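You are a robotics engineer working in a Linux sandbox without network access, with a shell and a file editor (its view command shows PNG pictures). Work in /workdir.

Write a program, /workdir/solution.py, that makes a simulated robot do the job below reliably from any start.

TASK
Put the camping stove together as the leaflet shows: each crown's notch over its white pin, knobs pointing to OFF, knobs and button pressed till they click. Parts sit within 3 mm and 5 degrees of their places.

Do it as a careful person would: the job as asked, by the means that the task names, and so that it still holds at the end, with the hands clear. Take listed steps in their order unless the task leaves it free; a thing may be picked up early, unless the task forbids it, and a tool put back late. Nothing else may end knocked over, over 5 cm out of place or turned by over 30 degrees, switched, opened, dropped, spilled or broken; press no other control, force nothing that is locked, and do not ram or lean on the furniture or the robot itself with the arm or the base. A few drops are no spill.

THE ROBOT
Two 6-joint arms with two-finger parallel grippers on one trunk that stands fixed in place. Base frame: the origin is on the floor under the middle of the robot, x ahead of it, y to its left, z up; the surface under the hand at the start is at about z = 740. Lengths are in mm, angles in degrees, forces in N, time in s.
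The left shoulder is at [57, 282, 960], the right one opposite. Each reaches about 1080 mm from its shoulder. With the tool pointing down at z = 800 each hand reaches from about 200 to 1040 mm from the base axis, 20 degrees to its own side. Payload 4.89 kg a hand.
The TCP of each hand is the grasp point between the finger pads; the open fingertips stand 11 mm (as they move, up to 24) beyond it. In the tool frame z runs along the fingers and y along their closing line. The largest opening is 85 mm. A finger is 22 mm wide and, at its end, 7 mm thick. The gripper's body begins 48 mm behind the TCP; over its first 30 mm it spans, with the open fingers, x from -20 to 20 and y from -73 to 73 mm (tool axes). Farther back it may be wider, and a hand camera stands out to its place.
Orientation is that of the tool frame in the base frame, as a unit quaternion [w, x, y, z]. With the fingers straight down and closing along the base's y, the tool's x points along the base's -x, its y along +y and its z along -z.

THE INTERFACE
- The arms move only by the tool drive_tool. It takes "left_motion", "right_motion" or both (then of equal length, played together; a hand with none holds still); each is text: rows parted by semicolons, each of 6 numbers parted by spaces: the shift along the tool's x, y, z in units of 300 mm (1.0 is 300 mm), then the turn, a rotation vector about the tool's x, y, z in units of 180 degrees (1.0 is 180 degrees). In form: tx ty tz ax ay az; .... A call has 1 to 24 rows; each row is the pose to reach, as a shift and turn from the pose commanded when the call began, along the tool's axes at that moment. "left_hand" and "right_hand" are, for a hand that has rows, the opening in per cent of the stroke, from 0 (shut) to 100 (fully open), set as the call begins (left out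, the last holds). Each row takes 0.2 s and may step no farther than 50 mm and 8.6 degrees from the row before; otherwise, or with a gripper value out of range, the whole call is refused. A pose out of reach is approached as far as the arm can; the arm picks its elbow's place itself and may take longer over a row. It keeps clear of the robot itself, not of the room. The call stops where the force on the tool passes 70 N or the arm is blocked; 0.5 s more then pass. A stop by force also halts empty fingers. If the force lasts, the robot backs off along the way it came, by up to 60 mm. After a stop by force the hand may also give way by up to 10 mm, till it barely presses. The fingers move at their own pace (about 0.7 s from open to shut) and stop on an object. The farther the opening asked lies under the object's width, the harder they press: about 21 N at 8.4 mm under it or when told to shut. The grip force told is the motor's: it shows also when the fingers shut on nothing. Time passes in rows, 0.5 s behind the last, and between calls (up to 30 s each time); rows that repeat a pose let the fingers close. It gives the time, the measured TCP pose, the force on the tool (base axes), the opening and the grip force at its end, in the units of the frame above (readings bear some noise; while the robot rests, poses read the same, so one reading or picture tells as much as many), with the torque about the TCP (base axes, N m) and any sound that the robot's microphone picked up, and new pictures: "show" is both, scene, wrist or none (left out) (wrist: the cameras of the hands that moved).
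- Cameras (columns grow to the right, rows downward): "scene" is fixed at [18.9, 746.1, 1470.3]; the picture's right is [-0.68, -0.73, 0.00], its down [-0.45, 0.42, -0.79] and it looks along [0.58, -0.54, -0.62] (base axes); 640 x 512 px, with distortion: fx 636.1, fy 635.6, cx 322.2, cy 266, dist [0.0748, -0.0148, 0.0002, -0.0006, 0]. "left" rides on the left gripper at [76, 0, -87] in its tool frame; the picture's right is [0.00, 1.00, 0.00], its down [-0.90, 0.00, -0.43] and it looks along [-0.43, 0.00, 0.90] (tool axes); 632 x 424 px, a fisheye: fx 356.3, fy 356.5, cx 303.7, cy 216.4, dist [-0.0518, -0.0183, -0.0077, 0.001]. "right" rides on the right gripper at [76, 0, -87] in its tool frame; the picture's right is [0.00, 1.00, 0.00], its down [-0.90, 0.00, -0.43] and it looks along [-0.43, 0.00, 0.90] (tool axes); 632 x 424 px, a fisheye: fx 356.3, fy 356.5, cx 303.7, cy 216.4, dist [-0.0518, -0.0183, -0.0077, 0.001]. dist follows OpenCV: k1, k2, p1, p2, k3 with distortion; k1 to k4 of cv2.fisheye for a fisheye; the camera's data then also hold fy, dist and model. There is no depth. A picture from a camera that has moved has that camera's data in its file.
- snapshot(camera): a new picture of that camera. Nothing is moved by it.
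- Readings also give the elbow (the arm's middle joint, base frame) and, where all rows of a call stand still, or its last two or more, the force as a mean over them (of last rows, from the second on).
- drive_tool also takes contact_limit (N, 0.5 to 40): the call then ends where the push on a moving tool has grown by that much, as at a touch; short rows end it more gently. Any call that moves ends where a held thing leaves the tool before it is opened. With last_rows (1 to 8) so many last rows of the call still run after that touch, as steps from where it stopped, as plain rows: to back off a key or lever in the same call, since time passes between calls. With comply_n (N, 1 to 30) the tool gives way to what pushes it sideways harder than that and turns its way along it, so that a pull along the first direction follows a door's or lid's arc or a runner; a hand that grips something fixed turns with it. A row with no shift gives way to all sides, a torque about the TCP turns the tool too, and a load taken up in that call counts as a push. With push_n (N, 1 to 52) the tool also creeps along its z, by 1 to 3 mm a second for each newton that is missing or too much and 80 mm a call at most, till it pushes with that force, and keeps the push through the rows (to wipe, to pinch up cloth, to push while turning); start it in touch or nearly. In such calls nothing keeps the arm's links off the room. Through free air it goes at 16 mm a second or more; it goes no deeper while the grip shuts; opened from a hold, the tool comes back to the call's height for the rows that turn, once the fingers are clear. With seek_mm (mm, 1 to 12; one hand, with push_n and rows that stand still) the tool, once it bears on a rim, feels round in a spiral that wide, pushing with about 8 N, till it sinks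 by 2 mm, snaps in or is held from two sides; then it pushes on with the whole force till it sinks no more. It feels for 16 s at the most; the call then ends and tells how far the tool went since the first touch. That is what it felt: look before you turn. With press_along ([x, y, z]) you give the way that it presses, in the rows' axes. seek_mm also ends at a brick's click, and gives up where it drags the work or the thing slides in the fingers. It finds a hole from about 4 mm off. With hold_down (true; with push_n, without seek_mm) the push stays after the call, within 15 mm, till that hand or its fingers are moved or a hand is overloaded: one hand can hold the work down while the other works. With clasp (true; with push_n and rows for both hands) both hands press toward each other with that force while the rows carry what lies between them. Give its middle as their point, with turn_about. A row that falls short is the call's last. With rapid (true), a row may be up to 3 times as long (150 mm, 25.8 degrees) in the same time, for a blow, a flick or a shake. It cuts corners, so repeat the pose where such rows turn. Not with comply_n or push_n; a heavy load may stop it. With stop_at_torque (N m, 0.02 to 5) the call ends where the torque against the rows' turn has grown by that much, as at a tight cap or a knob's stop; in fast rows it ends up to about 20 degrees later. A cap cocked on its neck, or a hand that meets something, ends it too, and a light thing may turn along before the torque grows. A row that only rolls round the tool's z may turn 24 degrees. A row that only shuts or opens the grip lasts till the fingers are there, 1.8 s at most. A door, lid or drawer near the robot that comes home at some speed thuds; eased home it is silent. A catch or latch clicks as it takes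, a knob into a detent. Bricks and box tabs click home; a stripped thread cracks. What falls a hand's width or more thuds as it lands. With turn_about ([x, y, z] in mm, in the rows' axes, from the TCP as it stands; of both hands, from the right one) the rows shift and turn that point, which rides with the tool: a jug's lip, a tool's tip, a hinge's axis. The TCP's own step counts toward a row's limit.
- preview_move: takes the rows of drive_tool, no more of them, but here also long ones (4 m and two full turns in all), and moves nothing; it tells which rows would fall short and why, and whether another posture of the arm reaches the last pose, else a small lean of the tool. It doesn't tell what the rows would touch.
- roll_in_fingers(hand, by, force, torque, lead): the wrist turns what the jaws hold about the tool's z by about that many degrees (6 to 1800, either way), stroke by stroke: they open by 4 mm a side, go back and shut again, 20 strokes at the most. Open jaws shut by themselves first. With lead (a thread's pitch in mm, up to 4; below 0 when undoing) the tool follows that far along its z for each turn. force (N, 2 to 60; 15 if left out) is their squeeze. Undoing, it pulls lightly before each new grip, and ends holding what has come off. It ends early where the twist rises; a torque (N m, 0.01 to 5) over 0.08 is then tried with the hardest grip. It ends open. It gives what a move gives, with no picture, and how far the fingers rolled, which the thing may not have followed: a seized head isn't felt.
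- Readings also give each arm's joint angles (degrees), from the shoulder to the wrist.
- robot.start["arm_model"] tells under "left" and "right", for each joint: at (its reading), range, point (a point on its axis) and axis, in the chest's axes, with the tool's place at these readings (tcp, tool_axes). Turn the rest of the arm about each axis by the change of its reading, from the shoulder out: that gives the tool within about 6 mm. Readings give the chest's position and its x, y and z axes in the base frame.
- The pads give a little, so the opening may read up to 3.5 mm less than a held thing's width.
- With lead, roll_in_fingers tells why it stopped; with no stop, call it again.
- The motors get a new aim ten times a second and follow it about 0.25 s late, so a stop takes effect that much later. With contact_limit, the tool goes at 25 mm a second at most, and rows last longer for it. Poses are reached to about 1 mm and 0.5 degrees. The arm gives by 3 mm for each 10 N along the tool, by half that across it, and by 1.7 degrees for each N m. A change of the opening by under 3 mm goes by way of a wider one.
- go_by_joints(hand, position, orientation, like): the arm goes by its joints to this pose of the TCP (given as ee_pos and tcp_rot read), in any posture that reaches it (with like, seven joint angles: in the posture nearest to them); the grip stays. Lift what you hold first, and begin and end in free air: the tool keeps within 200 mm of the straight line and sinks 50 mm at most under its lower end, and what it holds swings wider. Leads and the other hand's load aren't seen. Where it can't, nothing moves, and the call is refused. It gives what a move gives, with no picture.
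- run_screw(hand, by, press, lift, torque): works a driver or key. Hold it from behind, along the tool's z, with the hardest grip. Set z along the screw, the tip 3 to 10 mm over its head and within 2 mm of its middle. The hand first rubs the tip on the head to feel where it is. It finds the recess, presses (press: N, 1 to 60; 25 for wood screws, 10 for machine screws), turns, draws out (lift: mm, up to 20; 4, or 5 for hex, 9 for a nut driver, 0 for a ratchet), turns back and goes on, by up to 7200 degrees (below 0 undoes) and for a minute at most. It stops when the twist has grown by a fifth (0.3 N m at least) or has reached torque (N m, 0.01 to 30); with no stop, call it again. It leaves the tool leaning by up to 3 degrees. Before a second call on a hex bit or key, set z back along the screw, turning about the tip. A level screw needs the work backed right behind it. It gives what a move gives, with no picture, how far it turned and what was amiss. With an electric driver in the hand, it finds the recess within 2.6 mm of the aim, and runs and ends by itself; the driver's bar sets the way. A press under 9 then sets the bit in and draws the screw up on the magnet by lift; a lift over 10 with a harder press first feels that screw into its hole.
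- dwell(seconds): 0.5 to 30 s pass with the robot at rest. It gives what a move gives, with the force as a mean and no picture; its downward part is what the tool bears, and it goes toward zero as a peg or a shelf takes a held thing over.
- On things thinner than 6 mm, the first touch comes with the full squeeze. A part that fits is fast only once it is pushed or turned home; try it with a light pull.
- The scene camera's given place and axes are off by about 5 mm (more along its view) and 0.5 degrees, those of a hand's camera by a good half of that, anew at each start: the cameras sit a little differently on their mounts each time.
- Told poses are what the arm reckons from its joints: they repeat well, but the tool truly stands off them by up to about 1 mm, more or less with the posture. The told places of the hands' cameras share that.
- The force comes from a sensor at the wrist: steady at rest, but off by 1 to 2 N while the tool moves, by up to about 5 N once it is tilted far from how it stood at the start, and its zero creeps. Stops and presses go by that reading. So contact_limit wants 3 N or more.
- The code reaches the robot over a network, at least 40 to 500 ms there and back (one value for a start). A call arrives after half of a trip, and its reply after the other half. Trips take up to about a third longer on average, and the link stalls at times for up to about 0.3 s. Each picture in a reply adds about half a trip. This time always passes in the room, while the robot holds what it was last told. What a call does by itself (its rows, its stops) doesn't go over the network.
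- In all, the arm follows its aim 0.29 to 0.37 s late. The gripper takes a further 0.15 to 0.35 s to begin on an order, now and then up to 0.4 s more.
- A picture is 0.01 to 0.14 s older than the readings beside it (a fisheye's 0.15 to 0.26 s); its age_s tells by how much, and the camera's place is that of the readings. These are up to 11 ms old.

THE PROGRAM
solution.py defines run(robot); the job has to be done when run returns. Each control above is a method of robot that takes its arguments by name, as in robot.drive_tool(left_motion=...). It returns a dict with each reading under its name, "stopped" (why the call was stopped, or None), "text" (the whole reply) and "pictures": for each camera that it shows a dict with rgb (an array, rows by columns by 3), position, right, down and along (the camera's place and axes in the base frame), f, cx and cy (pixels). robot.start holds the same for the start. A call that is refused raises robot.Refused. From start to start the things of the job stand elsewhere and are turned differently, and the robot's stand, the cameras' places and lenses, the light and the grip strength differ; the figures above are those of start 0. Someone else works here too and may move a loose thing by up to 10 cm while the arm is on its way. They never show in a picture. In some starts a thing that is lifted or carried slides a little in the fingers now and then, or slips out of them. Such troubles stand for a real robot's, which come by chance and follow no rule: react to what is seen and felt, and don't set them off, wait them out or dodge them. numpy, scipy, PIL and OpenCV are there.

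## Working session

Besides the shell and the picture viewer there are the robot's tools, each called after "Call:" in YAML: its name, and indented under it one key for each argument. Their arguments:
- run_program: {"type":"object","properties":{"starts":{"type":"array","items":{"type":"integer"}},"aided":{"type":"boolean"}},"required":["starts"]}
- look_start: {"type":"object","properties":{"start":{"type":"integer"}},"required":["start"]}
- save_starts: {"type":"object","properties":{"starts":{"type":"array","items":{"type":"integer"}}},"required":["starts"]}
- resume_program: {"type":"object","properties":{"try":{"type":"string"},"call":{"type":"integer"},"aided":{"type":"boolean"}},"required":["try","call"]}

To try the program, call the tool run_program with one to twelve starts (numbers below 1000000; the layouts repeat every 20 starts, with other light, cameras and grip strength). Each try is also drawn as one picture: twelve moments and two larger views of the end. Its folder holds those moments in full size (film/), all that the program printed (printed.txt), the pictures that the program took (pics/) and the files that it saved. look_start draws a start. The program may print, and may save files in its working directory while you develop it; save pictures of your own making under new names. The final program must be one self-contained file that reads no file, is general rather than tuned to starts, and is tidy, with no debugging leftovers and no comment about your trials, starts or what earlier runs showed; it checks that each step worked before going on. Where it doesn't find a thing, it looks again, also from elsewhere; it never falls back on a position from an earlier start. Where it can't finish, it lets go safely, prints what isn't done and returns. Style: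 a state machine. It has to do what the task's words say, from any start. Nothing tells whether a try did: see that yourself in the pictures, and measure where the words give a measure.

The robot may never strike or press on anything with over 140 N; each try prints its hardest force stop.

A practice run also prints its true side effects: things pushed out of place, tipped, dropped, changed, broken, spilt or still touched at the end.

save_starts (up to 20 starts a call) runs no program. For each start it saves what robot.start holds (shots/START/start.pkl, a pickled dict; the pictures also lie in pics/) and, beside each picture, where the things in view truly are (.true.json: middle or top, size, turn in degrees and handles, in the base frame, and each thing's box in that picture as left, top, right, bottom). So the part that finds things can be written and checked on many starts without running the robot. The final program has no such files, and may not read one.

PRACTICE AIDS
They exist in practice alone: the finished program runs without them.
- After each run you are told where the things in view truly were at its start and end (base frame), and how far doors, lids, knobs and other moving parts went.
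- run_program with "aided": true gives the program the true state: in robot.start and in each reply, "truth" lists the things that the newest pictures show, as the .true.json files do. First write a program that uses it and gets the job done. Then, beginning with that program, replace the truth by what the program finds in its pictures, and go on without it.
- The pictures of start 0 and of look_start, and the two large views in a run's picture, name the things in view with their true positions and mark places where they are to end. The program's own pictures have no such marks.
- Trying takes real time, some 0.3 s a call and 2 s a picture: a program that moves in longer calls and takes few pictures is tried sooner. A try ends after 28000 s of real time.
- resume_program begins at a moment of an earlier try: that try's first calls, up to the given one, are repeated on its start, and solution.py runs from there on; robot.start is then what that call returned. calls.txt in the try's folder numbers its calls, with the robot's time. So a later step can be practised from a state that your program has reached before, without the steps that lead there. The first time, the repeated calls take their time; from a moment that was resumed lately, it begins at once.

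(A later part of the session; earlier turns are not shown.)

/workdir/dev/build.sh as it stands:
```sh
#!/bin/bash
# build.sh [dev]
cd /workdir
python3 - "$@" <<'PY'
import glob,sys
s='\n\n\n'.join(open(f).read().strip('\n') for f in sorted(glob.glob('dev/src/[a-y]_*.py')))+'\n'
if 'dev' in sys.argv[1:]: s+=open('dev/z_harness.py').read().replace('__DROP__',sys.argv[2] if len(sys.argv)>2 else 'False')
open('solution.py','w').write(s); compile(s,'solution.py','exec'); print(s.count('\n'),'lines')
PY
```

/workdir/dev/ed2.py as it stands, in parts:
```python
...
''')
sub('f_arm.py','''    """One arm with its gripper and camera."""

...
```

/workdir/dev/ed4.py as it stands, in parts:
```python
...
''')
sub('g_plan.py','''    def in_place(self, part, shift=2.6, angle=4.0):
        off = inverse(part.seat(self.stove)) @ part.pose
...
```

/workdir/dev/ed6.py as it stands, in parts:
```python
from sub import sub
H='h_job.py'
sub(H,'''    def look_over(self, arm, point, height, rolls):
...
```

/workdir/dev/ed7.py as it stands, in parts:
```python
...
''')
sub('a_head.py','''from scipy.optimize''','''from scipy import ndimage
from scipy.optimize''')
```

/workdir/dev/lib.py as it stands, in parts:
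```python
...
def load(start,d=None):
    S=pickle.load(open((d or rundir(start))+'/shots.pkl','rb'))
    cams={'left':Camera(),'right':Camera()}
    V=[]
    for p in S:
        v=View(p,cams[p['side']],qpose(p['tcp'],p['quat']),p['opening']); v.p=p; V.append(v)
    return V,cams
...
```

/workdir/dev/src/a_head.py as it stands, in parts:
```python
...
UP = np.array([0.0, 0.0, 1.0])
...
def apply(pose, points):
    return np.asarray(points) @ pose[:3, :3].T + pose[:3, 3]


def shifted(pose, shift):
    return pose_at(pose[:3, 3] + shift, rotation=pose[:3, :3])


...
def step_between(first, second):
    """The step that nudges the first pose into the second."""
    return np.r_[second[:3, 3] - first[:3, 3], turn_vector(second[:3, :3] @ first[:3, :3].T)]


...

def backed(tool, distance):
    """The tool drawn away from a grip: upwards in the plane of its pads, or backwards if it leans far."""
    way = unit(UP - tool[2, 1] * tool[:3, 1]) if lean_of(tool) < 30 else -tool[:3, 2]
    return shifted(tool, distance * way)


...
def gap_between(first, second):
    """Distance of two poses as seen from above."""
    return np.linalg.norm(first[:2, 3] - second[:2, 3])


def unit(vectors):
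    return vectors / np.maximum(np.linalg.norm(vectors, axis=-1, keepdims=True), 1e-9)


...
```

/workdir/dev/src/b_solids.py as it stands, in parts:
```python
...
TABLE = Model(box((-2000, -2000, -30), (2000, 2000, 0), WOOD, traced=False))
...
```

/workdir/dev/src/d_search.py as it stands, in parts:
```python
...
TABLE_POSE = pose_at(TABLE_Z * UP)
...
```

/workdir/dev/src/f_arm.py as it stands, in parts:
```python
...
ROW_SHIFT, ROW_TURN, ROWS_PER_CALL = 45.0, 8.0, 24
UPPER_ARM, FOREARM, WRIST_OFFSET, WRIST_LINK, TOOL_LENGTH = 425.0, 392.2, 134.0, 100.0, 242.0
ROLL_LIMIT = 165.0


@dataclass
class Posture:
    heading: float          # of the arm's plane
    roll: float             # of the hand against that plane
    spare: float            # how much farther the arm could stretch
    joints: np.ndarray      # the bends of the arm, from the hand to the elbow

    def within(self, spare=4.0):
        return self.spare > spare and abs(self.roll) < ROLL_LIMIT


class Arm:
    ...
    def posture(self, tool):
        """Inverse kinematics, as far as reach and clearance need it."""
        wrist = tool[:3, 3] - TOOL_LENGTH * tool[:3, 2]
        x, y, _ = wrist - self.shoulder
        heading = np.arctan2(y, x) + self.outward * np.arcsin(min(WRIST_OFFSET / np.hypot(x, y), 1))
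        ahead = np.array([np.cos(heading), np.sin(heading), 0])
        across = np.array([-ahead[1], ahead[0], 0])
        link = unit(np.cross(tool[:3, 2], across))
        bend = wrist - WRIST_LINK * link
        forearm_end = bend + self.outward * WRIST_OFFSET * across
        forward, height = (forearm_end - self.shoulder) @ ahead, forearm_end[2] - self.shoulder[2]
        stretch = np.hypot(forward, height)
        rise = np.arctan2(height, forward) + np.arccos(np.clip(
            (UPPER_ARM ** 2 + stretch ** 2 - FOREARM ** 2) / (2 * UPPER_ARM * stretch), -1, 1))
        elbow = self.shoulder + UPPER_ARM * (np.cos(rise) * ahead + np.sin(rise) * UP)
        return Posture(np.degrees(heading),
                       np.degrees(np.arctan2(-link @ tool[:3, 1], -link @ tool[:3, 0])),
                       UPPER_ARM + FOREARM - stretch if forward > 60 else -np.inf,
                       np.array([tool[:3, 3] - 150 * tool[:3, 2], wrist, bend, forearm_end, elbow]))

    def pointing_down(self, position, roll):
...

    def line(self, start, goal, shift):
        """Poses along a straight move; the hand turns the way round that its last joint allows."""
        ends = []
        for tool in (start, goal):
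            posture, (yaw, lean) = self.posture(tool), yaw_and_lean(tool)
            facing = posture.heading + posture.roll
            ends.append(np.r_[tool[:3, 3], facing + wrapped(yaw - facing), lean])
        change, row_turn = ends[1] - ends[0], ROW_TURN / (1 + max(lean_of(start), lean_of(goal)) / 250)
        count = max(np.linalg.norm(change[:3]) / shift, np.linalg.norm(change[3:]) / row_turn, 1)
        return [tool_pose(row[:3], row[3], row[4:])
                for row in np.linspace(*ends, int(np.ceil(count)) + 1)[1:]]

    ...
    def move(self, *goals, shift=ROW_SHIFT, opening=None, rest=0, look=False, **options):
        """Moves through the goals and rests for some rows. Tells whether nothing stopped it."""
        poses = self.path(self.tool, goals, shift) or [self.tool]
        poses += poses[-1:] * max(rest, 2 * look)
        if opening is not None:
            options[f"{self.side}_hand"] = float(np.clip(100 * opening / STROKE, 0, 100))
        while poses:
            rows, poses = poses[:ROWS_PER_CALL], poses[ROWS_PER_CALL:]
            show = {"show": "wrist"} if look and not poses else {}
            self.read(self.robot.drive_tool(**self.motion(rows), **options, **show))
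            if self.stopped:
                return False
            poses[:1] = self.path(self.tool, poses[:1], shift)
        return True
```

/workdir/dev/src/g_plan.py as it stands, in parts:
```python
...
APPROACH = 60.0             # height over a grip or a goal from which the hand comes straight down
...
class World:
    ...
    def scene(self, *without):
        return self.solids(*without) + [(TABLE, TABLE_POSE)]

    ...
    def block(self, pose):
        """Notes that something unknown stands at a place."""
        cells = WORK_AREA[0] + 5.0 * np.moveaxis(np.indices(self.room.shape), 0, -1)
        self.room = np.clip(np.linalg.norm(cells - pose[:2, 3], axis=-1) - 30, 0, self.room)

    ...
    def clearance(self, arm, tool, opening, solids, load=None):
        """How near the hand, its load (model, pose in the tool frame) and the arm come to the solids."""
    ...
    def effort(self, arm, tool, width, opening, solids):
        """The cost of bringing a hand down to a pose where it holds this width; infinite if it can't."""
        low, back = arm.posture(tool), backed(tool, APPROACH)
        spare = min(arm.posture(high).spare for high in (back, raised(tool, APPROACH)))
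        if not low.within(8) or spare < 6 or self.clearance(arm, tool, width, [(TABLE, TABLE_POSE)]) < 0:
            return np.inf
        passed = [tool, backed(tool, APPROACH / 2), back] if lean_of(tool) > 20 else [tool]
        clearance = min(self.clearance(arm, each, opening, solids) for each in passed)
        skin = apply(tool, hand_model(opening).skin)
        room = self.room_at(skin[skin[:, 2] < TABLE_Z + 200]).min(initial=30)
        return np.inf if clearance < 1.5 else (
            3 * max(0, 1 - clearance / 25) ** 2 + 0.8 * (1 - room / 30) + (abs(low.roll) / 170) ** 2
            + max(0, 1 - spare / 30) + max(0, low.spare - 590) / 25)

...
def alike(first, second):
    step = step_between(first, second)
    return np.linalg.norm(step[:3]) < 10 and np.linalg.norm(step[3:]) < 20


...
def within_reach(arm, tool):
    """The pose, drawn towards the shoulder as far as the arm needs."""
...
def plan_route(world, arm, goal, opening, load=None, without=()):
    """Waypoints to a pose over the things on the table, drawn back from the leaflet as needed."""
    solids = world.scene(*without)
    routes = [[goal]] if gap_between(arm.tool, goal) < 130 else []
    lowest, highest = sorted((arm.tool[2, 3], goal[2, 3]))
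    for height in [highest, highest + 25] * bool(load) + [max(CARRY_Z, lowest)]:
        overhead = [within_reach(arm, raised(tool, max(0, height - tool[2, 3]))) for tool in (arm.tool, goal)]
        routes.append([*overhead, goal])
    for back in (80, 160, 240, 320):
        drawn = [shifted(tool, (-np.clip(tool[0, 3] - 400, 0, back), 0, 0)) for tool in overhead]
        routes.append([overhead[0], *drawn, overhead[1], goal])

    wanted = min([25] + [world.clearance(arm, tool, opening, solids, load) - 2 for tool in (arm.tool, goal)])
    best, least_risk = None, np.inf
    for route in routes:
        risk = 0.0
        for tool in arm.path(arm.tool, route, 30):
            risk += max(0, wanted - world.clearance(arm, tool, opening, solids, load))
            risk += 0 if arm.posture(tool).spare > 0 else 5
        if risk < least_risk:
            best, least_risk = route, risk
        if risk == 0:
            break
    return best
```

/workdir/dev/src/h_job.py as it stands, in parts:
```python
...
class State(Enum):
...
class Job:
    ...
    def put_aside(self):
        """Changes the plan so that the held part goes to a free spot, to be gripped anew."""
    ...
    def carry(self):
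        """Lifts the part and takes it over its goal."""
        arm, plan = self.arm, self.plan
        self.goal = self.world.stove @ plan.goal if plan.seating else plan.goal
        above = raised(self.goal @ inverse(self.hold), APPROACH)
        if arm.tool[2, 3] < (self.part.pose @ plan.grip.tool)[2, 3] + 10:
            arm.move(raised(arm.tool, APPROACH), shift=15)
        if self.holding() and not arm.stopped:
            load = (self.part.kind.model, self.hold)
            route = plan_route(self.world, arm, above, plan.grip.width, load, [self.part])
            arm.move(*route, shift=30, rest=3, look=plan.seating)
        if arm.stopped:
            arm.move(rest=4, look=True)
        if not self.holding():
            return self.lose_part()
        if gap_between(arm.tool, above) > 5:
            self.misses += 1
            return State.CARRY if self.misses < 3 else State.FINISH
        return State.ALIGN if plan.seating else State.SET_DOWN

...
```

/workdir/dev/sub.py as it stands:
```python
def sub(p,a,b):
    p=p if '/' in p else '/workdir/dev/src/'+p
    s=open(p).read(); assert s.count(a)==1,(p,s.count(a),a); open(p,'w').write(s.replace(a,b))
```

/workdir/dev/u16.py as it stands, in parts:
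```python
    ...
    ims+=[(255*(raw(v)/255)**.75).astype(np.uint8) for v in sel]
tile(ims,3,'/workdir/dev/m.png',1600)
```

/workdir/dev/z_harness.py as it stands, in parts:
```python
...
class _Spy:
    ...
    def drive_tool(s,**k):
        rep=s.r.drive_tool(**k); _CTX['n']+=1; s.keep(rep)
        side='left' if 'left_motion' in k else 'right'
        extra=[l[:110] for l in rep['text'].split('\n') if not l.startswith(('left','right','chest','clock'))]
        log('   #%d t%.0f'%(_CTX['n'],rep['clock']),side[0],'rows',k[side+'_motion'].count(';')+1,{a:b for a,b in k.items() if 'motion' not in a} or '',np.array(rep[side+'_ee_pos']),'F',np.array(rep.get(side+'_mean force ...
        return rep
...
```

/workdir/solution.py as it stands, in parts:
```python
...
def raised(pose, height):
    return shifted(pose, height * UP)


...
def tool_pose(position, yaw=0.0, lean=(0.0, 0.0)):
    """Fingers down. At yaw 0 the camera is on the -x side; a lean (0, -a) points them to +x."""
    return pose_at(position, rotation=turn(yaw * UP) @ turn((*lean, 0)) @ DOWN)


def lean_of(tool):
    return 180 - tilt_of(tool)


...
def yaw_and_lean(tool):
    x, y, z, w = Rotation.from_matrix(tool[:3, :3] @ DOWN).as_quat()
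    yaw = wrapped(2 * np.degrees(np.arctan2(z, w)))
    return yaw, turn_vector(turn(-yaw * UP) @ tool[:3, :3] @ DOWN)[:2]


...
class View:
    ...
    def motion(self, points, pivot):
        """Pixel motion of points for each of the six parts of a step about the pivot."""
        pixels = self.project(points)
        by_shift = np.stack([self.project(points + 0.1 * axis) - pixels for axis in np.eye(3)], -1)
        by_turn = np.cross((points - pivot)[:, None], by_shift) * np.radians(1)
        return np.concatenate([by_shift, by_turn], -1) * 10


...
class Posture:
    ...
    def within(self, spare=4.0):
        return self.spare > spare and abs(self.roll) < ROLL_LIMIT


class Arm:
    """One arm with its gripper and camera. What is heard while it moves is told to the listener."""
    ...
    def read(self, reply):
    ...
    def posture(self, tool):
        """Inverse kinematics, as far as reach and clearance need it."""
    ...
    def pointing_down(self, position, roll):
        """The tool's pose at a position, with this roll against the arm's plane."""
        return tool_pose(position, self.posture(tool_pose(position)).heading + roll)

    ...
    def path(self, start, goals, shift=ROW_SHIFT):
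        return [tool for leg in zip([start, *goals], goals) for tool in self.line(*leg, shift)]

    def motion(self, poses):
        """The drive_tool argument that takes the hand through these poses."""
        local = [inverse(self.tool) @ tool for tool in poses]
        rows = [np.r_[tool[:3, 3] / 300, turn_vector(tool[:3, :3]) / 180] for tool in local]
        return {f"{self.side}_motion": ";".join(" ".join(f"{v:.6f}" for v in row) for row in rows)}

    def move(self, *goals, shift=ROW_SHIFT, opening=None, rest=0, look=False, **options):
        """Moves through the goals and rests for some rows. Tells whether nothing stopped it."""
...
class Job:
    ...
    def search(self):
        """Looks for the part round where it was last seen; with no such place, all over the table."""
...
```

```bash
cd /workdir/runs/024_start48; cat pics/111_right.json; echo; ls ../024_start42/pics | tail -2; ls ../023_start1/; head -12 ../023_start1/log.txt; head -5 calls.txt;  ls ../023_start1/pics | head -12 | tr '\n' ' '; awk 'NR>1{d=$2-p; if (d>1.35 && NR>74 && NR<200) print $1, $2, d} {p=$2}' calls.txt
```

```text
{"position": [381.8, -82.3, 905.2], "right": [-0.409, -0.9125, 0.0049], "down": [-0.7086, 0.3142, -0.6318], "along": [0.575, -0.2618, -0.7751], "f": 356.3, "cx": 303.7, "cy": 216.4, "fy": 356.5, "dist": [-0.0518, -0.0183, -0.0077, 0.001], "model": "fisheye", "age_s": 0.213}
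214_left.json
214_left.png
calls.txt
film
film.png
log.txt
meta.pkl
pics
printed.txt
solution.py
SURVEY 
   #1 t3 r rows 12  [ 399.9 -539.6 1079.5] F [-0.2 -0.5 -0.2] op 85.1 
   #2 t6 l rows 9 {'left_hand': 100.0, 'show': 'wrist'} [ 420.   129.9 1080. ] F [-0.2 -0.1 -0.3] op 85.1 
   #3 t9 l rows 12 {'left_hand': 100.0, 'show': 'wrist'} [ 720.3  131.2 1079.8] F [ 0.3 -0.1  0.1] op 85.1 
   #4 t12 l rows 13 {'left_hand': 100.0, 'show': 'wrist'} [ 718.7  449.8 1080.3] F [ 0.1  0.3 -0.2] op 85.1 
   #5 t15 l rows 12 {'left_hand': 100.0, 'show': 'wrist'} [ 420.1  450.1 1079.6] F [-0.2 -0.  -0.5] op 85.1 
   #6 t17 l rows 4  [ 399.2  540.6 1080. ] F [-0.2 -0.2 -0.7] op 85.1 
   #7 t20 r rows 15 {'right_hand': 100.0, 'show': 'wrist'} [ 419.9 -130.6 1080.2] F [-0.1  0.5 -0.5] op 85.1 
   #8 t24 r rows 12 {'right_hand': 100.0, 'show': 'wrist'} [ 720.1 -130.2 1080. ] F [0.6 0.1 0.1] op 85.1 
   #9 t27 r rows 13 {'right_hand': 100.0, 'show': 'wrist'} [ 719.9 -449.5 1080.1] F [ 0.5 -0.2  0.4] op 85.1 
   #10 t30 r rows 12 {'right_hand': 100.0, 'show': 'wrist'} [ 420.3 -450.1 1079.9] F [-0.1 -0.1 -0.3] op 85.1 
      cpu 8
1 3.8 s drive_tool
2 6.8 s drive_tool
3 10.1 s drive_tool
4 13.6 s drive_tool
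5 16.9 s drive_tool
000_left.json 000_left.png 000_right.json 000_right.png 000_scene.json 000_scene.png 002_left.json 002_left.png 004_left.json 004_left.png 005_left.json 005_left.png 75 275.6 4.2
76 302.1 26.5
78 309.8 6.5
79 312.8 3
80 319.4 6.6
81 322.6 3.2
82 328.8 6.2
83 331.2 2.4
84 333.4 2.2
90 341.1 2.5
```

```bash
cd /workdir; cp solution.py dev/tidy_024.py; python3 - <<'E'
s=open('solution.py').read()
s+='''

def run(robot):
    np.set_printoptions(precision=1,suppress=True,linewidth=200)
    print(robot.start["text"])
    m=robot.start.get("arm_model")
    if m is None:
        import pickle
        robot.start["arm_model"]=pickle.load(open("/workdir/shots/0/start.pkl","rb"))["arm_model"]
    arm=Arm(robot,"right",print)
    p=arm.posture(arm.tool); print("posture",p.heading,p.roll,p.spare,p.joints,yaw_and_lean(arm.tool))
    for roll in (-110,0,110):
        goal=arm.pointing_down((420,-130,1000),roll)
        poses=arm.path(arm.tool,[raised(arm.tool,60),goal])
        print(roll,len(poses),robot.preview_move(**arm.motion(poses[:24]))["text"])
    r=robot.drive_tool(**arm.motion(poses[:24])); print(r["text"], r["stopped"], [k for k in r])
'''
open('solution.py','w').write(s)
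E
ls shots | head -3; python3 -c "
import pickle;m=pickle.load(open('/workdir/shots/0/start.pkl','rb'))['arm_model'];print(m['right'])"
```

```text
0
1
10
{'at': [8.79, 16.89, 0.0, 83.64, 100.57, 89.99, 8.75], 'range': [[-170.0, 170.0], [-95.0, 112.0], [0.0, 0.0], [2.0, 164.0], [-66.0, 273.0], [-170.0, 170.0], [-175.0, 175.0]], 'point': [[60.0, -420.0, 0.0], [38.9, -283.6, 0.0], [38.9, -283.6, 0.0], [181.0, -394.2, 406.7], [561.9, -335.3, 335.0], [542.4, -209.8, 335.0], [641.3, -194.5, 235.1]], 'axis': [[0.0, 0.0, 1.0], [-0.1529, 0.9882, 0.0], [0.0, 0.0, 0.0], [-0.1529, 0.9882, 0.0], [0.1529, -0.9882, 0.0], [-0.9882, -0.1529, -0.0006], [0.0006, 0.0003, -1.0]], 'slides': [False, False, False, False, False, False, False], 'tcp': [641.4, -194.4, 93.0], 'tool_axes': [[-1.0, -0.0007, -0.0006], [-0.0007, 1.0, 0.0003], [0.0006, 0.0003, -1.0]]}
```

Call:
resume_program:
  try: "024_start48"
  call: 83

```text
start 48: the program ran to its end; ended at 336 s after 4 calls; force stops 0; side effects: none; picture: runs/025_start48/film.png
truly, at the start (base frame, mm): camping stove middle [628.0, 130.0, 782.0], turned -90.0 degrees; drip dish middle [729.0, 547.0, 748.0], turned 61.0 degrees; pan support middle [332.0, 475.0, 765.0], turned 116.0 degrees; large burner crown middle [597.0, 420.0, 750.0], turned 168.0 degrees; large burner cover middle [702.0, -151.0, 747.0], turned -51.0 degrees; drip dish middle [782.0, -287.0, 748.0], turned -40.0 degrees; pan support middle [521.0, -251.0, 765.0], turned -90.0 degrees; small burner crown middle [564.0, -120.0, 750.0], turned -161.0 degrees; small burner cover middle [729.0, 416.0, 747.0], turned 55.0 degrees; stove knob middle [835.0, 411.0, 753.0], turned -129.0 degrees; stove knob middle [457.0, -24.0, 753.0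], turned 116.0 degrees; igniter button middle [797.0, -161.0, 749.0], turned -83.0 degrees; stove leaflet middle [886.0, 134.0, 873.0], turned -90.0 degrees
truly, at the end (base frame, mm): camping stove middle [628.0, 130.0, 782.0], turned -90.0 degrees; drip dish middle [653.0, 225.0, 810.0], turned 31.0 degrees; pan support middle [332.0, 475.0, 765.0], turned 116.0 degrees; large burner crown middle [653.0, 226.0, 817.0], turned -90.0 degrees; large burner cover middle [702.0, -151.0, 747.0], turned -51.0 degrees; drip dish middle [652.0, 35.0, 810.0], turned -9.0 degrees; pan support middle [521.0, -251.0, 765.0], turned -90.0 degrees; small burner crown middle [398.0, -83.0, 750.0], turned -10.0 degrees; small burner cover middle [729.0, 416.0, 747.0], turned 55.0 degrees; stove knob middle [835.0, 411.0, 753.0], turned -129.0 degrees; stove knob middle [457.0, -24.0, 753.0], turned 116.0 degrees; igniter button middle [797.0, -161.0, 749.0], turned -83.0 degrees; sprouting dome middle [518.0, 710.0, 758.0], turned 90.0 degrees; sprouting dome middle [593.0, 710.0, 758.0], turned 90.0 degrees; sprouting dome middle [518.0, 785.0, 758.0], turned 90.0 degrees; sprouting dome middle [593.0, 785.0, 758.0], turned 90.0 degrees
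079.8]
left_tcp_rot: [0.002, 0.0, 1.0, 0.0]
left_ft_force: [0.4, -0.1, 0.1]
left_moment: [0.03, 0.07, 0.0]
left_opening: 57.4
left_grip_force: 0.0
left_joint angles: [-41.4, -21.8, 0.0, 116.6, 95.0, 89.9, -41.4]
left_elbow: [-54.0, 311.0, 1355.1]
right_ee_pos: [423.0, -101.2, 799.9]
right_tcp_rot: [0.113, 0.826, -0.176, 0.523]
right_ft_force: [2.8, 0.9, 0.4]
right_moment: [-0.11, 0.21, -0.28]
right_opening: 56.7
right_grip_force: 0.1
right_joint angles: [50.4, 47.6, 0.0, 129.7, 206.3, 150.7, -122.7]
right_elbow: [254.0, -174.0, 1246.9]
right hand out of reach, approached as far as the arm can: row 8 (row 8: the arm would meet the robot's body; short by 11.0 mm and 0.0 degrees)
right joints allow a turn about the tool's z of: [0.0, -50.0]
chest position: [0.1, 0.2, 959.8]
chest axes: [[1.0, 0.0, -0.0001], [0.0, 1.0, -0.0001], [0.0001, 0.0001, 1.0]]
posture 50.46026124111881 122.83589361892692 469.23386991084476 [[ 299.3  -45.6  864. ]
 [ 223.4  -11.4  903.3]
 [ 167.9  -78.7  854.5]
 [ 271.2 -164.   854.5]
 [ 260.  -177.7 1246.3]] (np.float64(155.94315877928148), array([ 0.2, 64.7]))
-110 42 right hand would fall short: row 4, 5, 6, 7, 8, 9 (row 4: the arm would meet the robot's body; short by 3.0 mm and 6.0 degrees; another posture of the arm reaches the last pose)
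0 26 every row is in reach
110 13 every row is in reach
clock: 335.6
left_ee_pos: [399.2, 539.3, 1079.9]
left_tcp_rot: [0.002, 0.0, 1.0, 0.0]
left_ft_force: [0.3, -0.5, 0.5]
left_moment: [0.07, 0.05, 0.0]
left_opening: 57.4
left_grip_force: 0.0
left_joint angles: [-41.4, -21.8, 0.0, 116.6, 95.0, 89.9, -41.4]
left_elbow: [-54.0, 311.0, 1355.1]
right_ee_pos: [420.7, -129.1, 1000.8]
right_tcp_rot: [0.002, 0.913, -0.408, -0.001]
right_ft_force: [0.8, 1.0, -0.7]
right_moment: [-0.16, 0.12, -0.01]
right_opening: 56.7
right_grip_force: 0.2
right_joint angles: [22.1, -2.8, 0.0, 113.9, 110.9, 90.0, -109.8]
right_elbow: [38.0, -420.9, 1384.0]
right joints allow a turn about the tool's z of: [280.0, -60.0]
chest position: [-0.0, -0.0, 959.8]
chest axes: [[1.0, 0.0, 0.0], [0.0, 1.0, 0.0001], [0.0, -0.0001, 1.0]] None ['stopped', 'text', 'clock', 'left_ee_pos', 'left_tcp_rot', 'left_ft_force', 'left_moment', 'left_opening', 'left_grip_force', 'left_joint angles', 'left_elbow', 'right_ee_pos', 'right_tcp_rot', 'right_ft_force', 'right_moment', 'right_opening', 'right_grip_force', 'right_joint angles', 'right_elbow', "right joints allow a turn about the tool's z of", 'chest position', 'chest axes', 'pictures']
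```

```bash
cd /workdir; python3 - <<'E'
s=open('dev/tidy_024.py').read()
s+='''

def run(robot):
    import pickle
    robot.start["arm_model"]=pickle.load(open("/workdir/shots/0/start.pkl","rb"))["arm_model"] if robot.start.get("arm_model") is None else robot.start["arm_model"]
    arms=[Arm(robot,s,print) for s in ("left","right")]
    arm=arms[1]
    arm.move(raised(arm.tool,60),arm.pointing_down((420,-130,1000),110))
    arm.move(tool_pose((400,-540,1080)))
    rng=np.random.default_rng(0); out=[]
    while len(out)<420:
        arm=arms[len(out)%2]
        p=(rng.uniform(280,650),arm.outward*rng.uniform(-250,600),rng.uniform(755,860))
        yaw=rng.uniform(-180,180); lean=rng.choice([0,26,45,55,65,65])*rng.choice([-1,1])
        goal=tool_pose(p,yaw,(0,lean)); po=arm.posture(goal)
        if not po.within(8): continue
        d=np.hypot(po.joints[:4,0],po.joints[:4,1]).min()
        if d>330 and rng.random()<0.75: continue
        mid=tool_pose((max(p[0],500),p[1],1000),yaw)
        if not arm.posture(mid).within(8): continue
        poses=arm.path(arm.tool,[mid,tool_pose(mid[:3,3],yaw,(0,lean)),tool_pose((*p[:2],1000),yaw,(0,lean)),goal])
        poses=[poses[i] for i in np.unique(np.linspace(0,len(poses)-1,20).round().astype(int))]
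        try: t=robot.preview_move(**arm.motion(poses))["text"]
        except robot.Refused as e: t="REFUSED "+str(e)
        out.append((arm.side,goal,poses,t))
    pickle.dump(out,open("probe.pkl","wb"))
    print(sum("fall short" in o[3] for o in out),len(out))
'''
open('solution.py','w').write(s)
E
```

```text
(no output)
```

Call:
resume_program:
  try: "024_start48"
  call: 83

```text
start 48: the program ran to its end; ended at 435 s after 422 calls; force stops 0; side effects: none; picture: runs/026_start48/film.png
truly, at the start (base frame, mm): camping stove middle [628.0, 130.0, 782.0], turned -90.0 degrees; drip dish middle [729.0, 547.0, 748.0], turned 61.0 degrees; pan support middle [332.0, 475.0, 765.0], turned 116.0 degrees; large burner crown middle [597.0, 420.0, 750.0], turned 168.0 degrees; large burner cover middle [702.0, -151.0, 747.0], turned -51.0 degrees; drip dish middle [782.0, -287.0, 748.0], turned -40.0 degrees; pan support middle [521.0, -251.0, 765.0], turned -90.0 degrees; small burner crown middle [564.0, -120.0, 750.0], turned -161.0 degrees; small burner cover middle [729.0, 416.0, 747.0], turned 55.0 degrees; stove knob middle [835.0, 411.0, 753.0], turned -129.0 degrees; stove knob middle [457.0, -24.0, 753.0], turned 116.0 degrees; igniter button middle [797.0, -161.0, 749.0], turned -83.0 degrees; stove leaflet middle [886.0, 134.0, 873.0], turned -90.0 degrees
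truly, at the end (base frame, mm): camping stove middle [628.0, 130.0, 782.0], turned -90.0 degrees; drip dish middle [653.0, 225.0, 810.0], turned 31.0 degrees; pan support middle [332.0, 475.0, 765.0], turned 116.0 degrees; large burner crown middle [653.0, 226.0, 817.0], turned -90.0 degrees; large burner cover middle [702.0, -151.0, 747.0], turned -51.0 degrees; drip dish middle [652.0, 35.0, 810.0], turned -9.0 degrees; pan support middle [521.0, -251.0, 765.0], turned -90.0 degrees; small burner crown middle [398.0, -83.0, 750.0], turned -10.0 degrees; small burner cover middle [729.0, 416.0, 747.0], turned 55.0 degrees; stove knob middle [835.0, 411.0, 753.0], turned -129.0 degrees; stove knob middle [457.0, -24.0, 753.0], turned 116.0 degrees; igniter button middle [797.0, -161.0, 749.0], turned -83.0 degrees; sprouting dome middle [518.0, 710.0, 758.0], turned 90.0 degrees; sprouting dome middle [593.0, 710.0, 758.0], turned 90.0 degrees; sprouting dome middle [518.0, 785.0, 758.0], turned 90.0 degrees; sprouting dome middle [593.0, 785.0, 758.0], turned 90.0 degrees
78 420
```

```bash
cd /workdir; cp dev/tidy_024.py solution.py; cat > dev/v1.py <<'E'
import sys,pickle,re,collections,numpy as np
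sys.path.insert(0,'/workdir/dev')
from tidy_024 import *
import matplotlib; matplotlib.use('Agg'); import matplotlib.pyplot as plt
class R: start=pickle.load(open('/workdir/shots/0/start.pkl','rb'))
arms={s:Arm(R,s,print) for s in('left','right')}
out=pickle.load(open('/workdir/runs/026_start48/probe.pkl','rb'))
print(collections.Counter(re.sub(r'[\d.]+','#',re.sub(r'row [\d, ]+','',o[3])) for o in out).most_common())
rows=[]
for side,goal,poses,t in out:
    if t.startswith('REF'): continue
    m=re.search(r'short: row ([\d, ]+)',t)
    first=int(m.group(1).split(',')[0]) if m else 99
    why=re.search(r'\(row \d+: ([^;]*)',t).group(1) if m else ''
    for i,p in enumerate(poses[:first],1):
        po=arms[side].posture(p); J=po.joints.copy(); J[:,1]*=arms[side].outward
        rows.append((i==first,why if i==first else '',J,po.roll*arms[side].outward,lean_of(p),po.spare,p))
pickle.dump(rows,open('/workdir/dev/rows.pkl','wb'))
np.set_printoptions(precision=0,suppress=True,linewidth=200)
for r in rows:
    if r[0]: print(r[1][-22:],r[2][1:4].ravel(),'roll %.0f lean %.0f spare %.0f'%r[3:6])
E
python3 dev/v1.py 2>&1 | cut -c1-900
```

```text
Traceback (most recent call last):
  File "/workdir/dev/v1.py", line 4, in <module>
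    import matplotlib; matplotlib.use('Agg'); import matplotlib.pyplot as plt
    ^^^^^^^^^^^^^^^^^
ModuleNotFoundError: No module named 'matplotlib'
```

```bash
cd /workdir; sed -i '/matplotlib/d' dev/v1.py; python3 dev/v1.py 2>&1 | cut -c1-1200
```

```text
[('every row is in reach', 342), ('right hand would fall short: (: joint # at its end (# is at the shoulder); short by # mm and # degrees; another posture of the arm reaches the last pose)', 12), ('left hand would fall short: (: joint # at its end (# is at the shoulder); short by # mm and # degrees; another posture of the arm reaches the last pose)', 9), ("left hand would fall short: (: the arm would meet the robot's body; short by # mm and # degrees; no clear posture reaches the last pose from here; it does with the tool turned by [#, #, #] degrees about the base axes)", 7), ("left hand would fall short: (: the arm would meet the robot's body; short by # mm and # degrees; another posture of the arm reaches the last pose)", 6), ("right hand would fall short: (: the arm would meet the robot's body; short by # mm and # degrees; another posture of the arm reaches the last pose)", 6), ("left hand would fall short: (: the arm would meet the robot's body; short by # mm and # degrees; no clear posture reaches the last pose from here; it does with the tool turned by [-#, -#, -#] degrees about the base axes)", 5), ('left hand would fall short: (: the arm would meet the other arm; short by #
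(1 is at the shoulder) [ 550.  538. 1242.  462.  490. 1242.  397.  607. 1242.] roll 156 lean 0 spare 339
uld meet the other arm [ 206. -231. 1025.  170. -152. 1074.  292.  -97. 1074.] roll -46 lean 45 spare 239
(1 is at the shoulder) [ 660. -237. 1182.  594. -184. 1236.  679.  -80. 1236.] roll -146 lean 41 spare -25
uld meet the other arm [ 211. -246. 1102.  178. -172. 1161.  300. -118. 1161.] roll 130 lean 65 spare 195
 meet the robot's body [ 215.  589.  984.  208.  528. 1063.   74.  544. 1063.] roll 29 lean 65 spare 655
(1 is at the shoulder) [ 472. -375. 1189.  420. -304. 1237.  529. -225. 1237.] roll -40 lean 39 spare -27
 meet the robot's body [ 324.  365. 1000.  230.  334.  984.  189.  462.  984.] roll -111 lean 26 spare 680
uld meet the other arm [ 152. -329. 1102.  134. -270. 1180.  262. -230. 1180.] roll 149 lean 65 spare 102
 meet the robot's body [246. 276. 931. 203. 278. 841. 210. 412. 841.] roll -5 lean 65 spare 625
 meet the robot's body [ 305.  399. 1019.  224.  356.  980.  161.  474.  980.] roll -124 lean 45 spare 701
(1 is at the shoulder) [ 500. -110. 1242.  422.  -47. 1242.  507.   57. 1242.] roll -146 lean 0 spare 176
uld meet the other arm [ 154. -219. 1171.  121. -130. 1202.  247.  -83. 1202.] roll 116 lean 45 spare 229
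 meet the robot's body [232.  -9. 858. 191.  42. 782. 295. 125. 782.] roll 33 lean 65 spare 400
uld meet the other arm [ 258. -253. 1028.  214. -169. 1058.  333. -107. 1058.] roll -65 lean 45 spare 216
 meet the robot's body [ 469. -308. 1017.  408. -231. 1003.  512. -147. 1003.] roll -99 lean 65 spare 90
uld meet the other arm [ 212. -193.  967.  177. -121.  908.  297.  -62.  908.] roll -131 lean 65 spare 277
uld meet the other arm [ 199. -275. 1103.  162. -183. 1113.  286. -132. 1113.] roll 97 lean 55 spare 202
 meet the robot's body [ 159.  217. 1102.   73.  262. 1078.  135.  381. 1078.] roll -106 lean 65 spare 672
 meet the robot's body [183. 108. 908. 132. 159. 839. 226. 254. 839.] roll -148 lean 55 spare 552
(1 is at the shoulder) [ 716. -169. 1102.  671. -140. 1187.  744.  -27. 1187.] roll -158 lean 65 spare -31
 meet the robot's body [ 239. -117. 1102.  188.  -36. 1074.  301.   35. 1074.] roll -108 lean 65 spare 349
 meet the robot's body [199. 159. 871. 149. 195. 792. 225. 305. 792.] roll -150 lean 65 spare 555
 meet the robot's body [ 371.   17. 1021.  291.   77. 1019.  372.  184. 1019.] roll -91 lean 65 spare 421
 meet the robot's body [ 89.   4. 904.  64.  64. 828. 187. 116. 828.] roll 34 lean 65 spare 462
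 meet the robot's body [ 199.   47. 1102.  137.  121. 1075.  240.  207. 1075.] roll -108 lean 65 spare 516
 meet the robot's body [ 236. -112.  903.  197.  -50.  836.  311.   21.  836.] roll -138 lean 65 spare 330
 meet the robot's body [ 303.  413. 1038.  218.  360. 1038.  148.  474. 1038.] roll 43 lean 0 spare 688
 meet the robot's body [ 310. -133. 1102.  251.  -56. 1076.  358.   25. 1076.] roll -107 lean 65 spare 309
 meet the robot's body [314. 427. 940. 242. 380. 991. 168. 492. 991.] roll -125 lean 65 spare 683
 meet the robot's body [ 465.  371. 1102.  373.  351. 1067.  345.  482. 1067.] roll 67 lean 65 spare 507
(1 is at the shoulder) [ 496.  508. 1245.  408.  460. 1245.  343.  577. 1245.] roll 155 lean 0 spare 386
(1 is at the shoulder) [ 492.  -12. 1248.  407.   42. 1248.  479.  155. 1248.] roll -149 lean 0 spare 243
 meet the robot's body [178. 101. 882. 149. 131. 792. 246. 223. 792.] roll 0 lean 65 spare 498
(1 is at the shoulder) [ 524. -162. 1242.  448.  -96. 1242.  536.    5. 1242.] roll -150 lean 0 spare 125
 meet the robot's body [ 399. -289. 1065.  347. -216. 1021.  456. -138. 1021.] roll -119 lean 65 spare 130
uld meet the other arm [ 231. -261. 1023.  200. -195. 1092.  321. -138. 1092.] roll 139 lean 65 spare 187
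 meet the robot's body [208. -78. 879. 186. -41. 789. 300.  29. 789.] roll 4 lean 65 spare 327
 meet the robot's body [310. 499. 924. 259. 442. 859. 159. 531. 859.] roll -45 lean 65 spare 637
(1 is at the shoulder) [ 593. -294. 1171.  529. -231. 1213.  623. -135. 1213.] roll -54 lean 45 spare -13
uld meet the other arm [ 152. -264. 1139.  120. -170. 1150.  247. -127. 1150.] roll 98 lean 55 spare 209
uld meet the other arm [ 179. -211. 1139.  143. -126. 1177.  267.  -74. 1177.] roll 117 lean 55 spare 240
(1 is at the shoulder) [ 670. -206. 1139.  616. -165. 1212.  696.  -58. 1212.] roll 153 lean 55 spare -18
uld meet the other arm [ 180. -301. 1100.  150. -217. 1144.  275. -171. 1144.] roll -57 lean 55 spare 161
 meet the robot's body [ 452.  207. 1064.  362.  224. 1024.  388.  356. 1024.] roll -116 lean 65 spare 477
 meet the robot's body [  97.  193. 1102.   55.  235. 1022.  150.  330. 1022.] roll 27 lean 65 spare 676
 meet the robot's body [ 297.  430. 1070.  223.  375. 1032.  142.  482. 1032.] roll -31 lean 26 spare 691
 meet the robot's body [228. -71. 912. 194. -21. 833. 306.  54. 833.] roll 14 lean 55 spare 358
 meet the robot's body [ 261.  533. 1095.  231.  470. 1167.  110.  527. 1167.] roll -152 lean 55 spare 579
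 meet the robot's body [ 230.  237. 1017.  139.  261.  984.  173.  390.  984.] roll -114 lean 55 spare 698
(1 is at the shoulder) [ 500. -217. 1242.  430. -146. 1242.  525.  -52. 1242.] roll -140 lean 0 spare 97
(1 is at the shoulder) [ 492.  -53. 1248.  410.    5. 1248.  488.  114. 1248.] roll -146 lean 0 spare 217
 meet the robot's body [ 183.  160. 1102.  104.  219. 1084.  185.  326. 1084.] roll 78 lean 65 spare 618
 meet the robot's body [ 204.  258. 1139.  129.  272. 1074.  153.  403. 1074.] roll 38 lean 55 spare 670
(1 is at the shoulder) [ 496. -115. 1245.  419.  -51. 1245.  504.   52. 1245.] roll -141 lean 0 spare 174
 meet the robot's body [ 207.  280. 1099.  127.  283. 1038.  132.  417. 1038.] roll 138 lean 55 spare 711
 meet the robot's body [229. -48. 907. 200.  -7. 821. 309.  71. 821.] roll 18 lean 65 spare 366
(1 is at the shoulder) [ 500.   71. 1242.  409.  113. 1242.  465.  234. 1242.] roll -165 lean 0 spare 290
 meet the robot's body [ 221.  275. 1102.  168.  278. 1018.  177.  412. 1018.] roll 159 lean 65 spare 686
(1 is at the shoulder) [ 475.   28. 1241.  389.   77. 1232.  455.  194. 1232.] roll -151 lean 6 spare 287
 meet the robot's body [190. 160. 894. 152. 187. 805. 231. 295. 805.] roll -12 lean 65 spare 555
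 meet the robot's body [ 365. -325. 1102.  313. -241. 1087.  427. -171. 1087.] roll 80 lean 65 spare 110
(1 is at the shoulder) [ 500.   63. 1242.  410.  106. 1242.  467.  227. 1242.] roll -163 lean 0 spare 286
(1 is at the shoulder) [ 443. -386. 1102.  410. -338. 1184.  521. -263. 1184.] roll -26 lean 65 spare -36
(1 is at the shoulder) [ 492.  -76. 1248.  413.  -16. 1248.  494.   91. 1248.] roll -149 lean 0 spare 201
(1 is at the shoulder) [ 500. -209. 1242.  429. -139. 1242.  524.  -44. 1242.] roll -137 lean 0 spare 103
 meet the robot's body [ 401.  -85. 1059.  328.  -17. 1057.  420.   81. 1057.] roll 89 lean 65 spare 313
uld meet the other arm [ 241. -343. 1044.  204. -256. 1074.  327. -203. 1074.] roll 115 lean 45 spare 130
 meet the robot's body [248. 281. 979. 204. 282. 889. 208. 416. 889.] roll 8 lean 65 spare 653
 meet the robot's body [238.  31. 916. 199.  73. 834. 297. 165. 834.] roll 1 lean 55 spare 446
 meet the robot's body [104. 155. 909.  62. 207. 835. 165. 292. 835.] roll 35 lean 65 spare 610
 meet the robot's body [ 221.  -97. 1102.  170.  -13. 1081.  284.   57. 1081.] roll 77 lean 65 spare 374
 meet the robot's body [ 311. -137. 1102.  253.  -60. 1079.  360.   21. 1079.] roll 75 lean 65 spare 304
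(1 is at the shoulder) [ 500.  -70. 1242.  419.  -11. 1242.  499.   97. 1242.] roll -156 lean 0 spare 204
 meet the robot's body [ 220.  260. 1096.  145.  272. 1030.  165.  404. 1030.] roll -23 lean 45 spare 689
(1 is at the shoulder) [ 492.  -16. 1248.  408.   38. 1248.  480.  151. 1248.] roll -149 lean 0 spare 241
(1 is at the shoulder) [ 613.  496. 1240.  521.  459. 1230.  471.  584. 1230.] roll 161 lean 6 spare 299
 meet the robot's body [ 180.  221. 1085.  111.  251. 1019.  165.  374. 1019.] roll 160 lean 45 spare 688
(1 is at the shoulder) [ 497. -337. 1159.  450. -278. 1225.  555. -194. 1225.] roll 151 lean 49 spare -15
```

```bash
cd /workdir; cat > dev/v2.py <<'E'
import sys,pickle,numpy as np
sys.path.insert(0,'/workdir/dev')
from tidy_024 import *
rows=pickle.load(open('/workdir/dev/rows.pkl','rb'))
np.set_printoptions(precision=0,suppress=True,linewidth=200)
F=[]
for bad,why,J,roll,lean,spare,p in rows:
    if bad and 'joint' in why: continue
    out=np.sign(J[0,1]*apply(p,(0,0,-150))[1])
    cam=apply(p,(76,0,-87))*(1,out,1)
    fore=np.linspace(J[3],J[4],12); link=np.linspace(J[2],J[3],5)
    F.append((bad,'other' in why,lean,spare,np.hypot(J[1:4,0],J[1:4,1]).min(),np.linalg.norm(np.vstack([fore,link])-cam,axis=1).min(),np.linalg.norm(J[1:4,:2]-(60,-330),axis=1).min(),J[2,2]))
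F=np.array(F,float); bad=F[:,0]>0; steep=F[:,2]>30
print('steep ok',(steep&~bad).sum(),'bad',(steep&bad).sum())
for th in [(600,250,150,260),(615,245,140,250),(615,245,130,240),(615,230,135,240),(570,255,150,260)]:
    c=(F[:,3]>th[0])|(F[:,4]<th[1])|(F[:,5]<th[2])|(F[:,6]<th[3])
    print(th,'missed',(steep&bad&~c).sum(),'lost',(steep&~bad&c).sum())
c=(F[:,3]>615)|(F[:,4]<245)|(F[:,6]<250)
print(F[steep&bad&~c][:,1:])
print(np.percentile(F[steep&~bad][:,5],[0,1,2,5,10,20,50]))
print(F[bad&~steep][:,1:]); print(np.sort(F[~bad&~steep][:,3])[-10:])
E
python3 dev/v2.py
```

```text
steep ok 1941 bad 52
(600, 250, 150, 260) missed 4 lost 670
(615, 245, 140, 250) missed 6 lost 552
(615, 245, 130, 240) missed 7 lost 497
(615, 230, 135, 240) missed 8 lost 485
(570, 255, 150, 260) missed 3 lost 725
[[   0.   65.   90.  468.  118.  361. 1003.]
 [   0.   65.  421.  301.  109.  466. 1019.]
 [   0.   65.  309.  257.  128.  318. 1076.]
 [   0.   65.  507.  513.  150.  750. 1067.]
 [   0.   65.  130.  409.  142.  309. 1021.]
 [   0.   65.  477.  426.  138.  631. 1024.]
 [   0.   55.  579.  524.  231.  818. 1167.]
 [   0.   65.  110.  395.  160.  268. 1087.]
 [   0.   65.  313.  329.  167.  413. 1057.]
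 [   0.   65.  304.  260.  156.  317. 1079.]]
[ 66.  69.  73.  91. 113. 142. 165.]
[[   0.   26.  680.  406.  169.  686.  984.]
 [   0.    0.  688.  421.  169.  708. 1038.]
 [   0.   26.  691.  436.  164.  723. 1032.]]
[627. 630. 632. 634. 634. 639. 641. 660. 666. 667.]
```

```bash
cd /workdir; cat > dev/v3.py <<'E'
import sys,pickle,re,numpy as np
sys.path.insert(0,'/workdir/dev')
from tidy_024 import *
class R: start=pickle.load(open('/workdir/shots/0/start.pkl','rb'))
arms={s:Arm(R,s,print) for s in('left','right')}
out=pickle.load(open('/workdir/runs/026_start48/probe.pkl','rb'))
np.set_printoptions(precision=2,suppress=True,linewidth=200)
F=[]
for side,goal,poses,t in out:
    m=re.search(r'short: row ([\d, ]+)',t); first=int(m.group(1).split(',')[0]) if m else 99
    for i,p in enumerate(poses[:first],1):
        if i==first and 'at its end' in t: continue
        po=arms[side].posture(p); J=po.joints
        if lean_of(p)<30: continue
        s=unit(J[3]-J[2])@p[:3,2]
        cam=apply(p,(76,0,-87))
        F.append((i==first,J[:4,0].min(),s,np.linalg.norm(np.linspace(J[3],J[4],12)-cam,axis=1).min(),p[2,0],lean_of(p)))
F=np.array(F,float); bad=F[:,0]>0
for x in (200,220,240): print(x,'missed',(bad&(F[:,1]>x)).sum(),'lost',(~bad&(F[:,1]<x)).sum(),(~bad).sum())
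G=F[F[:,1]>220]; print(G[G[:,0]>0])
for lo in (0.7,0.75,0.8,0.85): print(lo,((G[:,2]>lo)&(G[:,0]==0)).sum(),((G[:,2]>lo)&(G[:,0]>0)).sum(),((G[:,2]<-lo)&(G[:,0]==0)).sum(),((G[:,2]<-lo)&(G[:,0]>0)).sum())
print(np.sort(G[G[:,0]==0][:,3])[:40].round())
E
python3 dev/v3.py
```

```text
200 missed 13 lost 282 1941
220 missed 9 lost 355 1941
240 missed 9 lost 433 1941
[[  1.   407.57   0.9  117.89   0.91  65.  ]
 [  1.   291.16   0.91 109.     0.91  65.  ]
 [  1.   251.42   0.9  127.71   0.91  65.  ]
 [  1.   344.76   0.89 152.33  -0.91  65.  ]
 [  1.   347.17   0.88 141.51   0.91  65.  ]
 [  1.   362.46   0.89 138.33   0.91  65.  ]
 [  1.   312.73   0.9  161.86  -0.91  65.  ]
 [  1.   328.46   0.91 168.79  -0.91  65.  ]
 [  1.   252.76   0.9  158.24  -0.91  65.  ]]
0.7 323 9 154 0
0.75 242 9 101 0
0.8 168 9 78 0
0.85 90 9 56 0
[66. 66. 66. 66. 66. 67. 67. 67. 67. 67. 67. 69. 69. 70. 71. 71. 71. 73. 73. 73. 73. 73. 73. 73. 74. 74. 74. 74. 75. 76. 76. 76. 76. 76. 76. 76. 76. 78. 80. 81.]
```

```bash
cd /workdir; cp -r dev/src dev/src_024; cat > dev/ed8.py <<'E'
import sys; sys.path.insert(0,'/workdir/dev')
def sub(f,a,b):
    f='/workdir/dev/src/'+f; s=open(f).read(); assert s.count(a)==1,(f,a,s.count(a)); open(f,'w').write(s.replace(a,b))
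sub('a_head.py','''def backed(tool, distance):
    """The tool drawn away from a grip: upwards in the plane of its pads, or backwards if it leans far."""
    way = unit(UP - tool[2, 1] * tool[:3, 1]) if lean_of(tool) < 30 else -tool[:3, 2]
''','''def leans_far(tool):
    return lean_of(tool) > 30


def backed(tool, distance):
    """The tool drawn away from a grip: upwards in the plane of its pads, or backwards if it leans far."""
    way = -tool[:3, 2] if leans_far(tool) else unit(UP - tool[2, 1] * tool[:3, 1])
''')
sub('f_arm.py','''ROLL_LIMIT = 165.0
''','''ROLL_LIMIT = 165.0
BODY_FRONT = 225.0          # x that the wrist must keep ahead of
''')
sub('f_arm.py','''    joints: np.ndarray      # the bends of the arm, from the hand to the elbow

    def within(self, spare=4.0):
        return self.spare > spare and abs(self.roll) < ROLL_LIMIT
''','''    joints: np.ndarray      # the bends of the arm, from the hand to the elbow
    cramped: bool           # whether a leaning hand brings the wrist near the body, or itself near the forearm

    def reached(self, spare):
        return self.spare > spare and not self.cramped
''')
sub('f_arm.py','''        return Posture(np.degrees(heading),
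                       np.degrees(np.arctan2(-link @ tool[:3, 1], -link @ tool[:3, 0])),
                       UPPER_ARM + FOREARM - stretch if forward > 60 else -np.inf,
                       np.array([tool[:3, 3] - 150 * tool[:3, 2], wrist, bend, forearm_end, elbow]))
''','''        joints = np.array([tool[:3, 3] - 150 * tool[:3, 2], wrist, bend, forearm_end, elbow])
        cramped = joints[:4, 0].min() < BODY_FRONT or self.outward * across @ tool[:3, 2] > 0.84
        return Posture(np.degrees(heading),
                       np.degrees(np.arctan2(-link @ tool[:3, 1], -link @ tool[:3, 0])),
                       UPPER_ARM + FOREARM - stretch if forward > 60 else -np.inf,
                       joints, cramped and leans_far(tool))
''')
sub('f_arm.py','''    def line(self, start, goal, shift):
''','''    def straightened(self, tool):
        """The pose pointing down if it leans far, else as it is."""
        return self.pointing_down(tool[:3, 3], self.posture(tool).roll) if leans_far(tool) else tool

    def line(self, start, goal, shift):
''')
sub('f_arm.py','''        while poses:
            rows, poses = poses[:ROWS_PER_CALL], poses[ROWS_PER_CALL:]
            show = {"show": "wrist"} if look and not poses else {}
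            self.read(self.robot.drive_tool(**self.motion(rows), **options, **show))
            if self.stopped:
                return False
            poses[:1] = self.path(self.tool, poses[:1], shift)
        return True
''','''        for _ in range(len(poses) // ROWS_PER_CALL + 2):
            rows, poses = poses[:ROWS_PER_CALL], poses[ROWS_PER_CALL:]
            show = {"show": "wrist"} if look and not poses else {}
            self.read(self.robot.drive_tool(**self.motion(rows), **options, **show))
            if self.stopped or not poses:
                return not self.stopped
            poses[:1] = self.path(self.tool, poses[:1], shift)
        self.stopped = "the arm keeps falling short"
        return False
''')
sub('g_plan.py','''        spare = min(arm.posture(high).spare for high in (back, raised(tool, APPROACH)))
        if not low.within(8) or spare < 6 or self.clearance(arm, tool, width, [(TABLE, TABLE_POSE)]) < 0:
            return np.inf
''','''        highs = [arm.posture(high) for high in (back, raised(tool, APPROACH))]
        if (not (low.reached(8) and all(high.reached(6) for high in highs)) or abs(low.roll) > ROLL_LIMIT
                or self.clearance(arm, tool, width, [(TABLE, TABLE_POSE)]) < 0):
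            return np.inf
        spare = min(high.spare for high in highs)
''')
sub('g_plan.py','''    """Waypoints to a pose over the things on the table, drawn back from the leaflet as needed."""
    solids = world.scene(*without)
    routes = [[goal]] if gap_between(arm.tool, goal) < 130 else []
''','''    """Waypoints to a pose over the things on the table, drawn back from the leaflet as needed.

    A hand that leans far is straightened before it turns, which keeps the wrist off the robot's body.
    """
    solids = world.scene(*without)
    swings = (leans_far(arm.tool) or leans_far(goal)) and np.linalg.norm(step_between(arm.tool, goal)[3:]) > 25
    routes = [[goal]] if gap_between(arm.tool, goal) < 130 and not swings else []
''')
sub('g_plan.py','''        routes.append([*overhead, goal])
    for back in (80, 160, 240, 320):
        drawn = [shifted(tool, (-np.clip(tool[0, 3] - 400, 0, back), 0, 0)) for tool in overhead]
''','''        across = [within_reach(arm, arm.straightened(tool)) for tool in overhead] if swings else overhead
        routes.append([overhead[0], *across, overhead[1], goal] if swings else [*overhead, goal])
    if swings:
        routes.append([*across, goal])
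    for back in (80, 160, 240, 320):
        drawn = [shifted(tool, (-np.clip(tool[0, 3] - 400, 0, back), 0, 0)) for tool in across]
''')
sub('g_plan.py','''            risk += 0 if arm.posture(tool).spare > 0 else 5
''','''            risk += 0 if arm.posture(tool).reached(0) else 5
''')
sub('h_job.py','''        if gap_between(arm.tool, above) > 5:
            self.misses += 1
            return State.CARRY if self.misses < 3 else State.FINISH
''','''        if gap_between(arm.tool, above) > 5 or not alike(arm.tool, above):
            self.misses += 1
            if self.misses < 3:
                return State.CARRY
            self.world.block(self.goal)
            return self.put_aside()
''')
E
python3 dev/ed8.py && grep -n "within(" dev/src/*.py; bash dev/build.sh dev; awk 'length>110' dev/src/*.py; cat dev/u13.py | head -60
```

```text
2146 lines
    cramped: bool           # whether a leaning hand brings the wrist near the body, or itself near the forearm
    swings = (leans_far(arm.tool) or leans_far(goal)) and np.linalg.norm(step_between(arm.tool, goal)[3:]) > 25
from dc import *
for n,c,k,V,scene in cases(sys.argv[2] if len(sys.argv)>2 else None):
    if n%2!=int(sys.argv[1]): continue
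    t0=time.time(); E=evid(c,k,V,scene); cl=clumps(E,k.model,around(pose_at(c['at']),300),1)
    if not cl: continue
    W=World(); W.stove,W.leaflet,W.room=c['stove'],c['leaflet'],c['room']; W.parts=[Part('',KIND[a],(0,0),P) for a,P in c['others']]; W.evidence=lambda v,p:E
    f=W.study(V,Part('',k,(0,0)),cl[0]); t=c['t']; e=np.linalg.norm(apply(f.pose,k.model.middle)-t['centre'])
    ok=abs(tilt_of(f.pose)-t['tilt'])<5 and e<(4 if t['tilt'] in(0,180) else 12)
    print(n,k.name[-5:],'T%d t%.0f e%.0f q%.2f %.0fs'%(t['tilt'],tilt_of(f.pose),e,f.quality,time.time()-t0),'' if ok else 'BAD',end='| ',flush=True)
```

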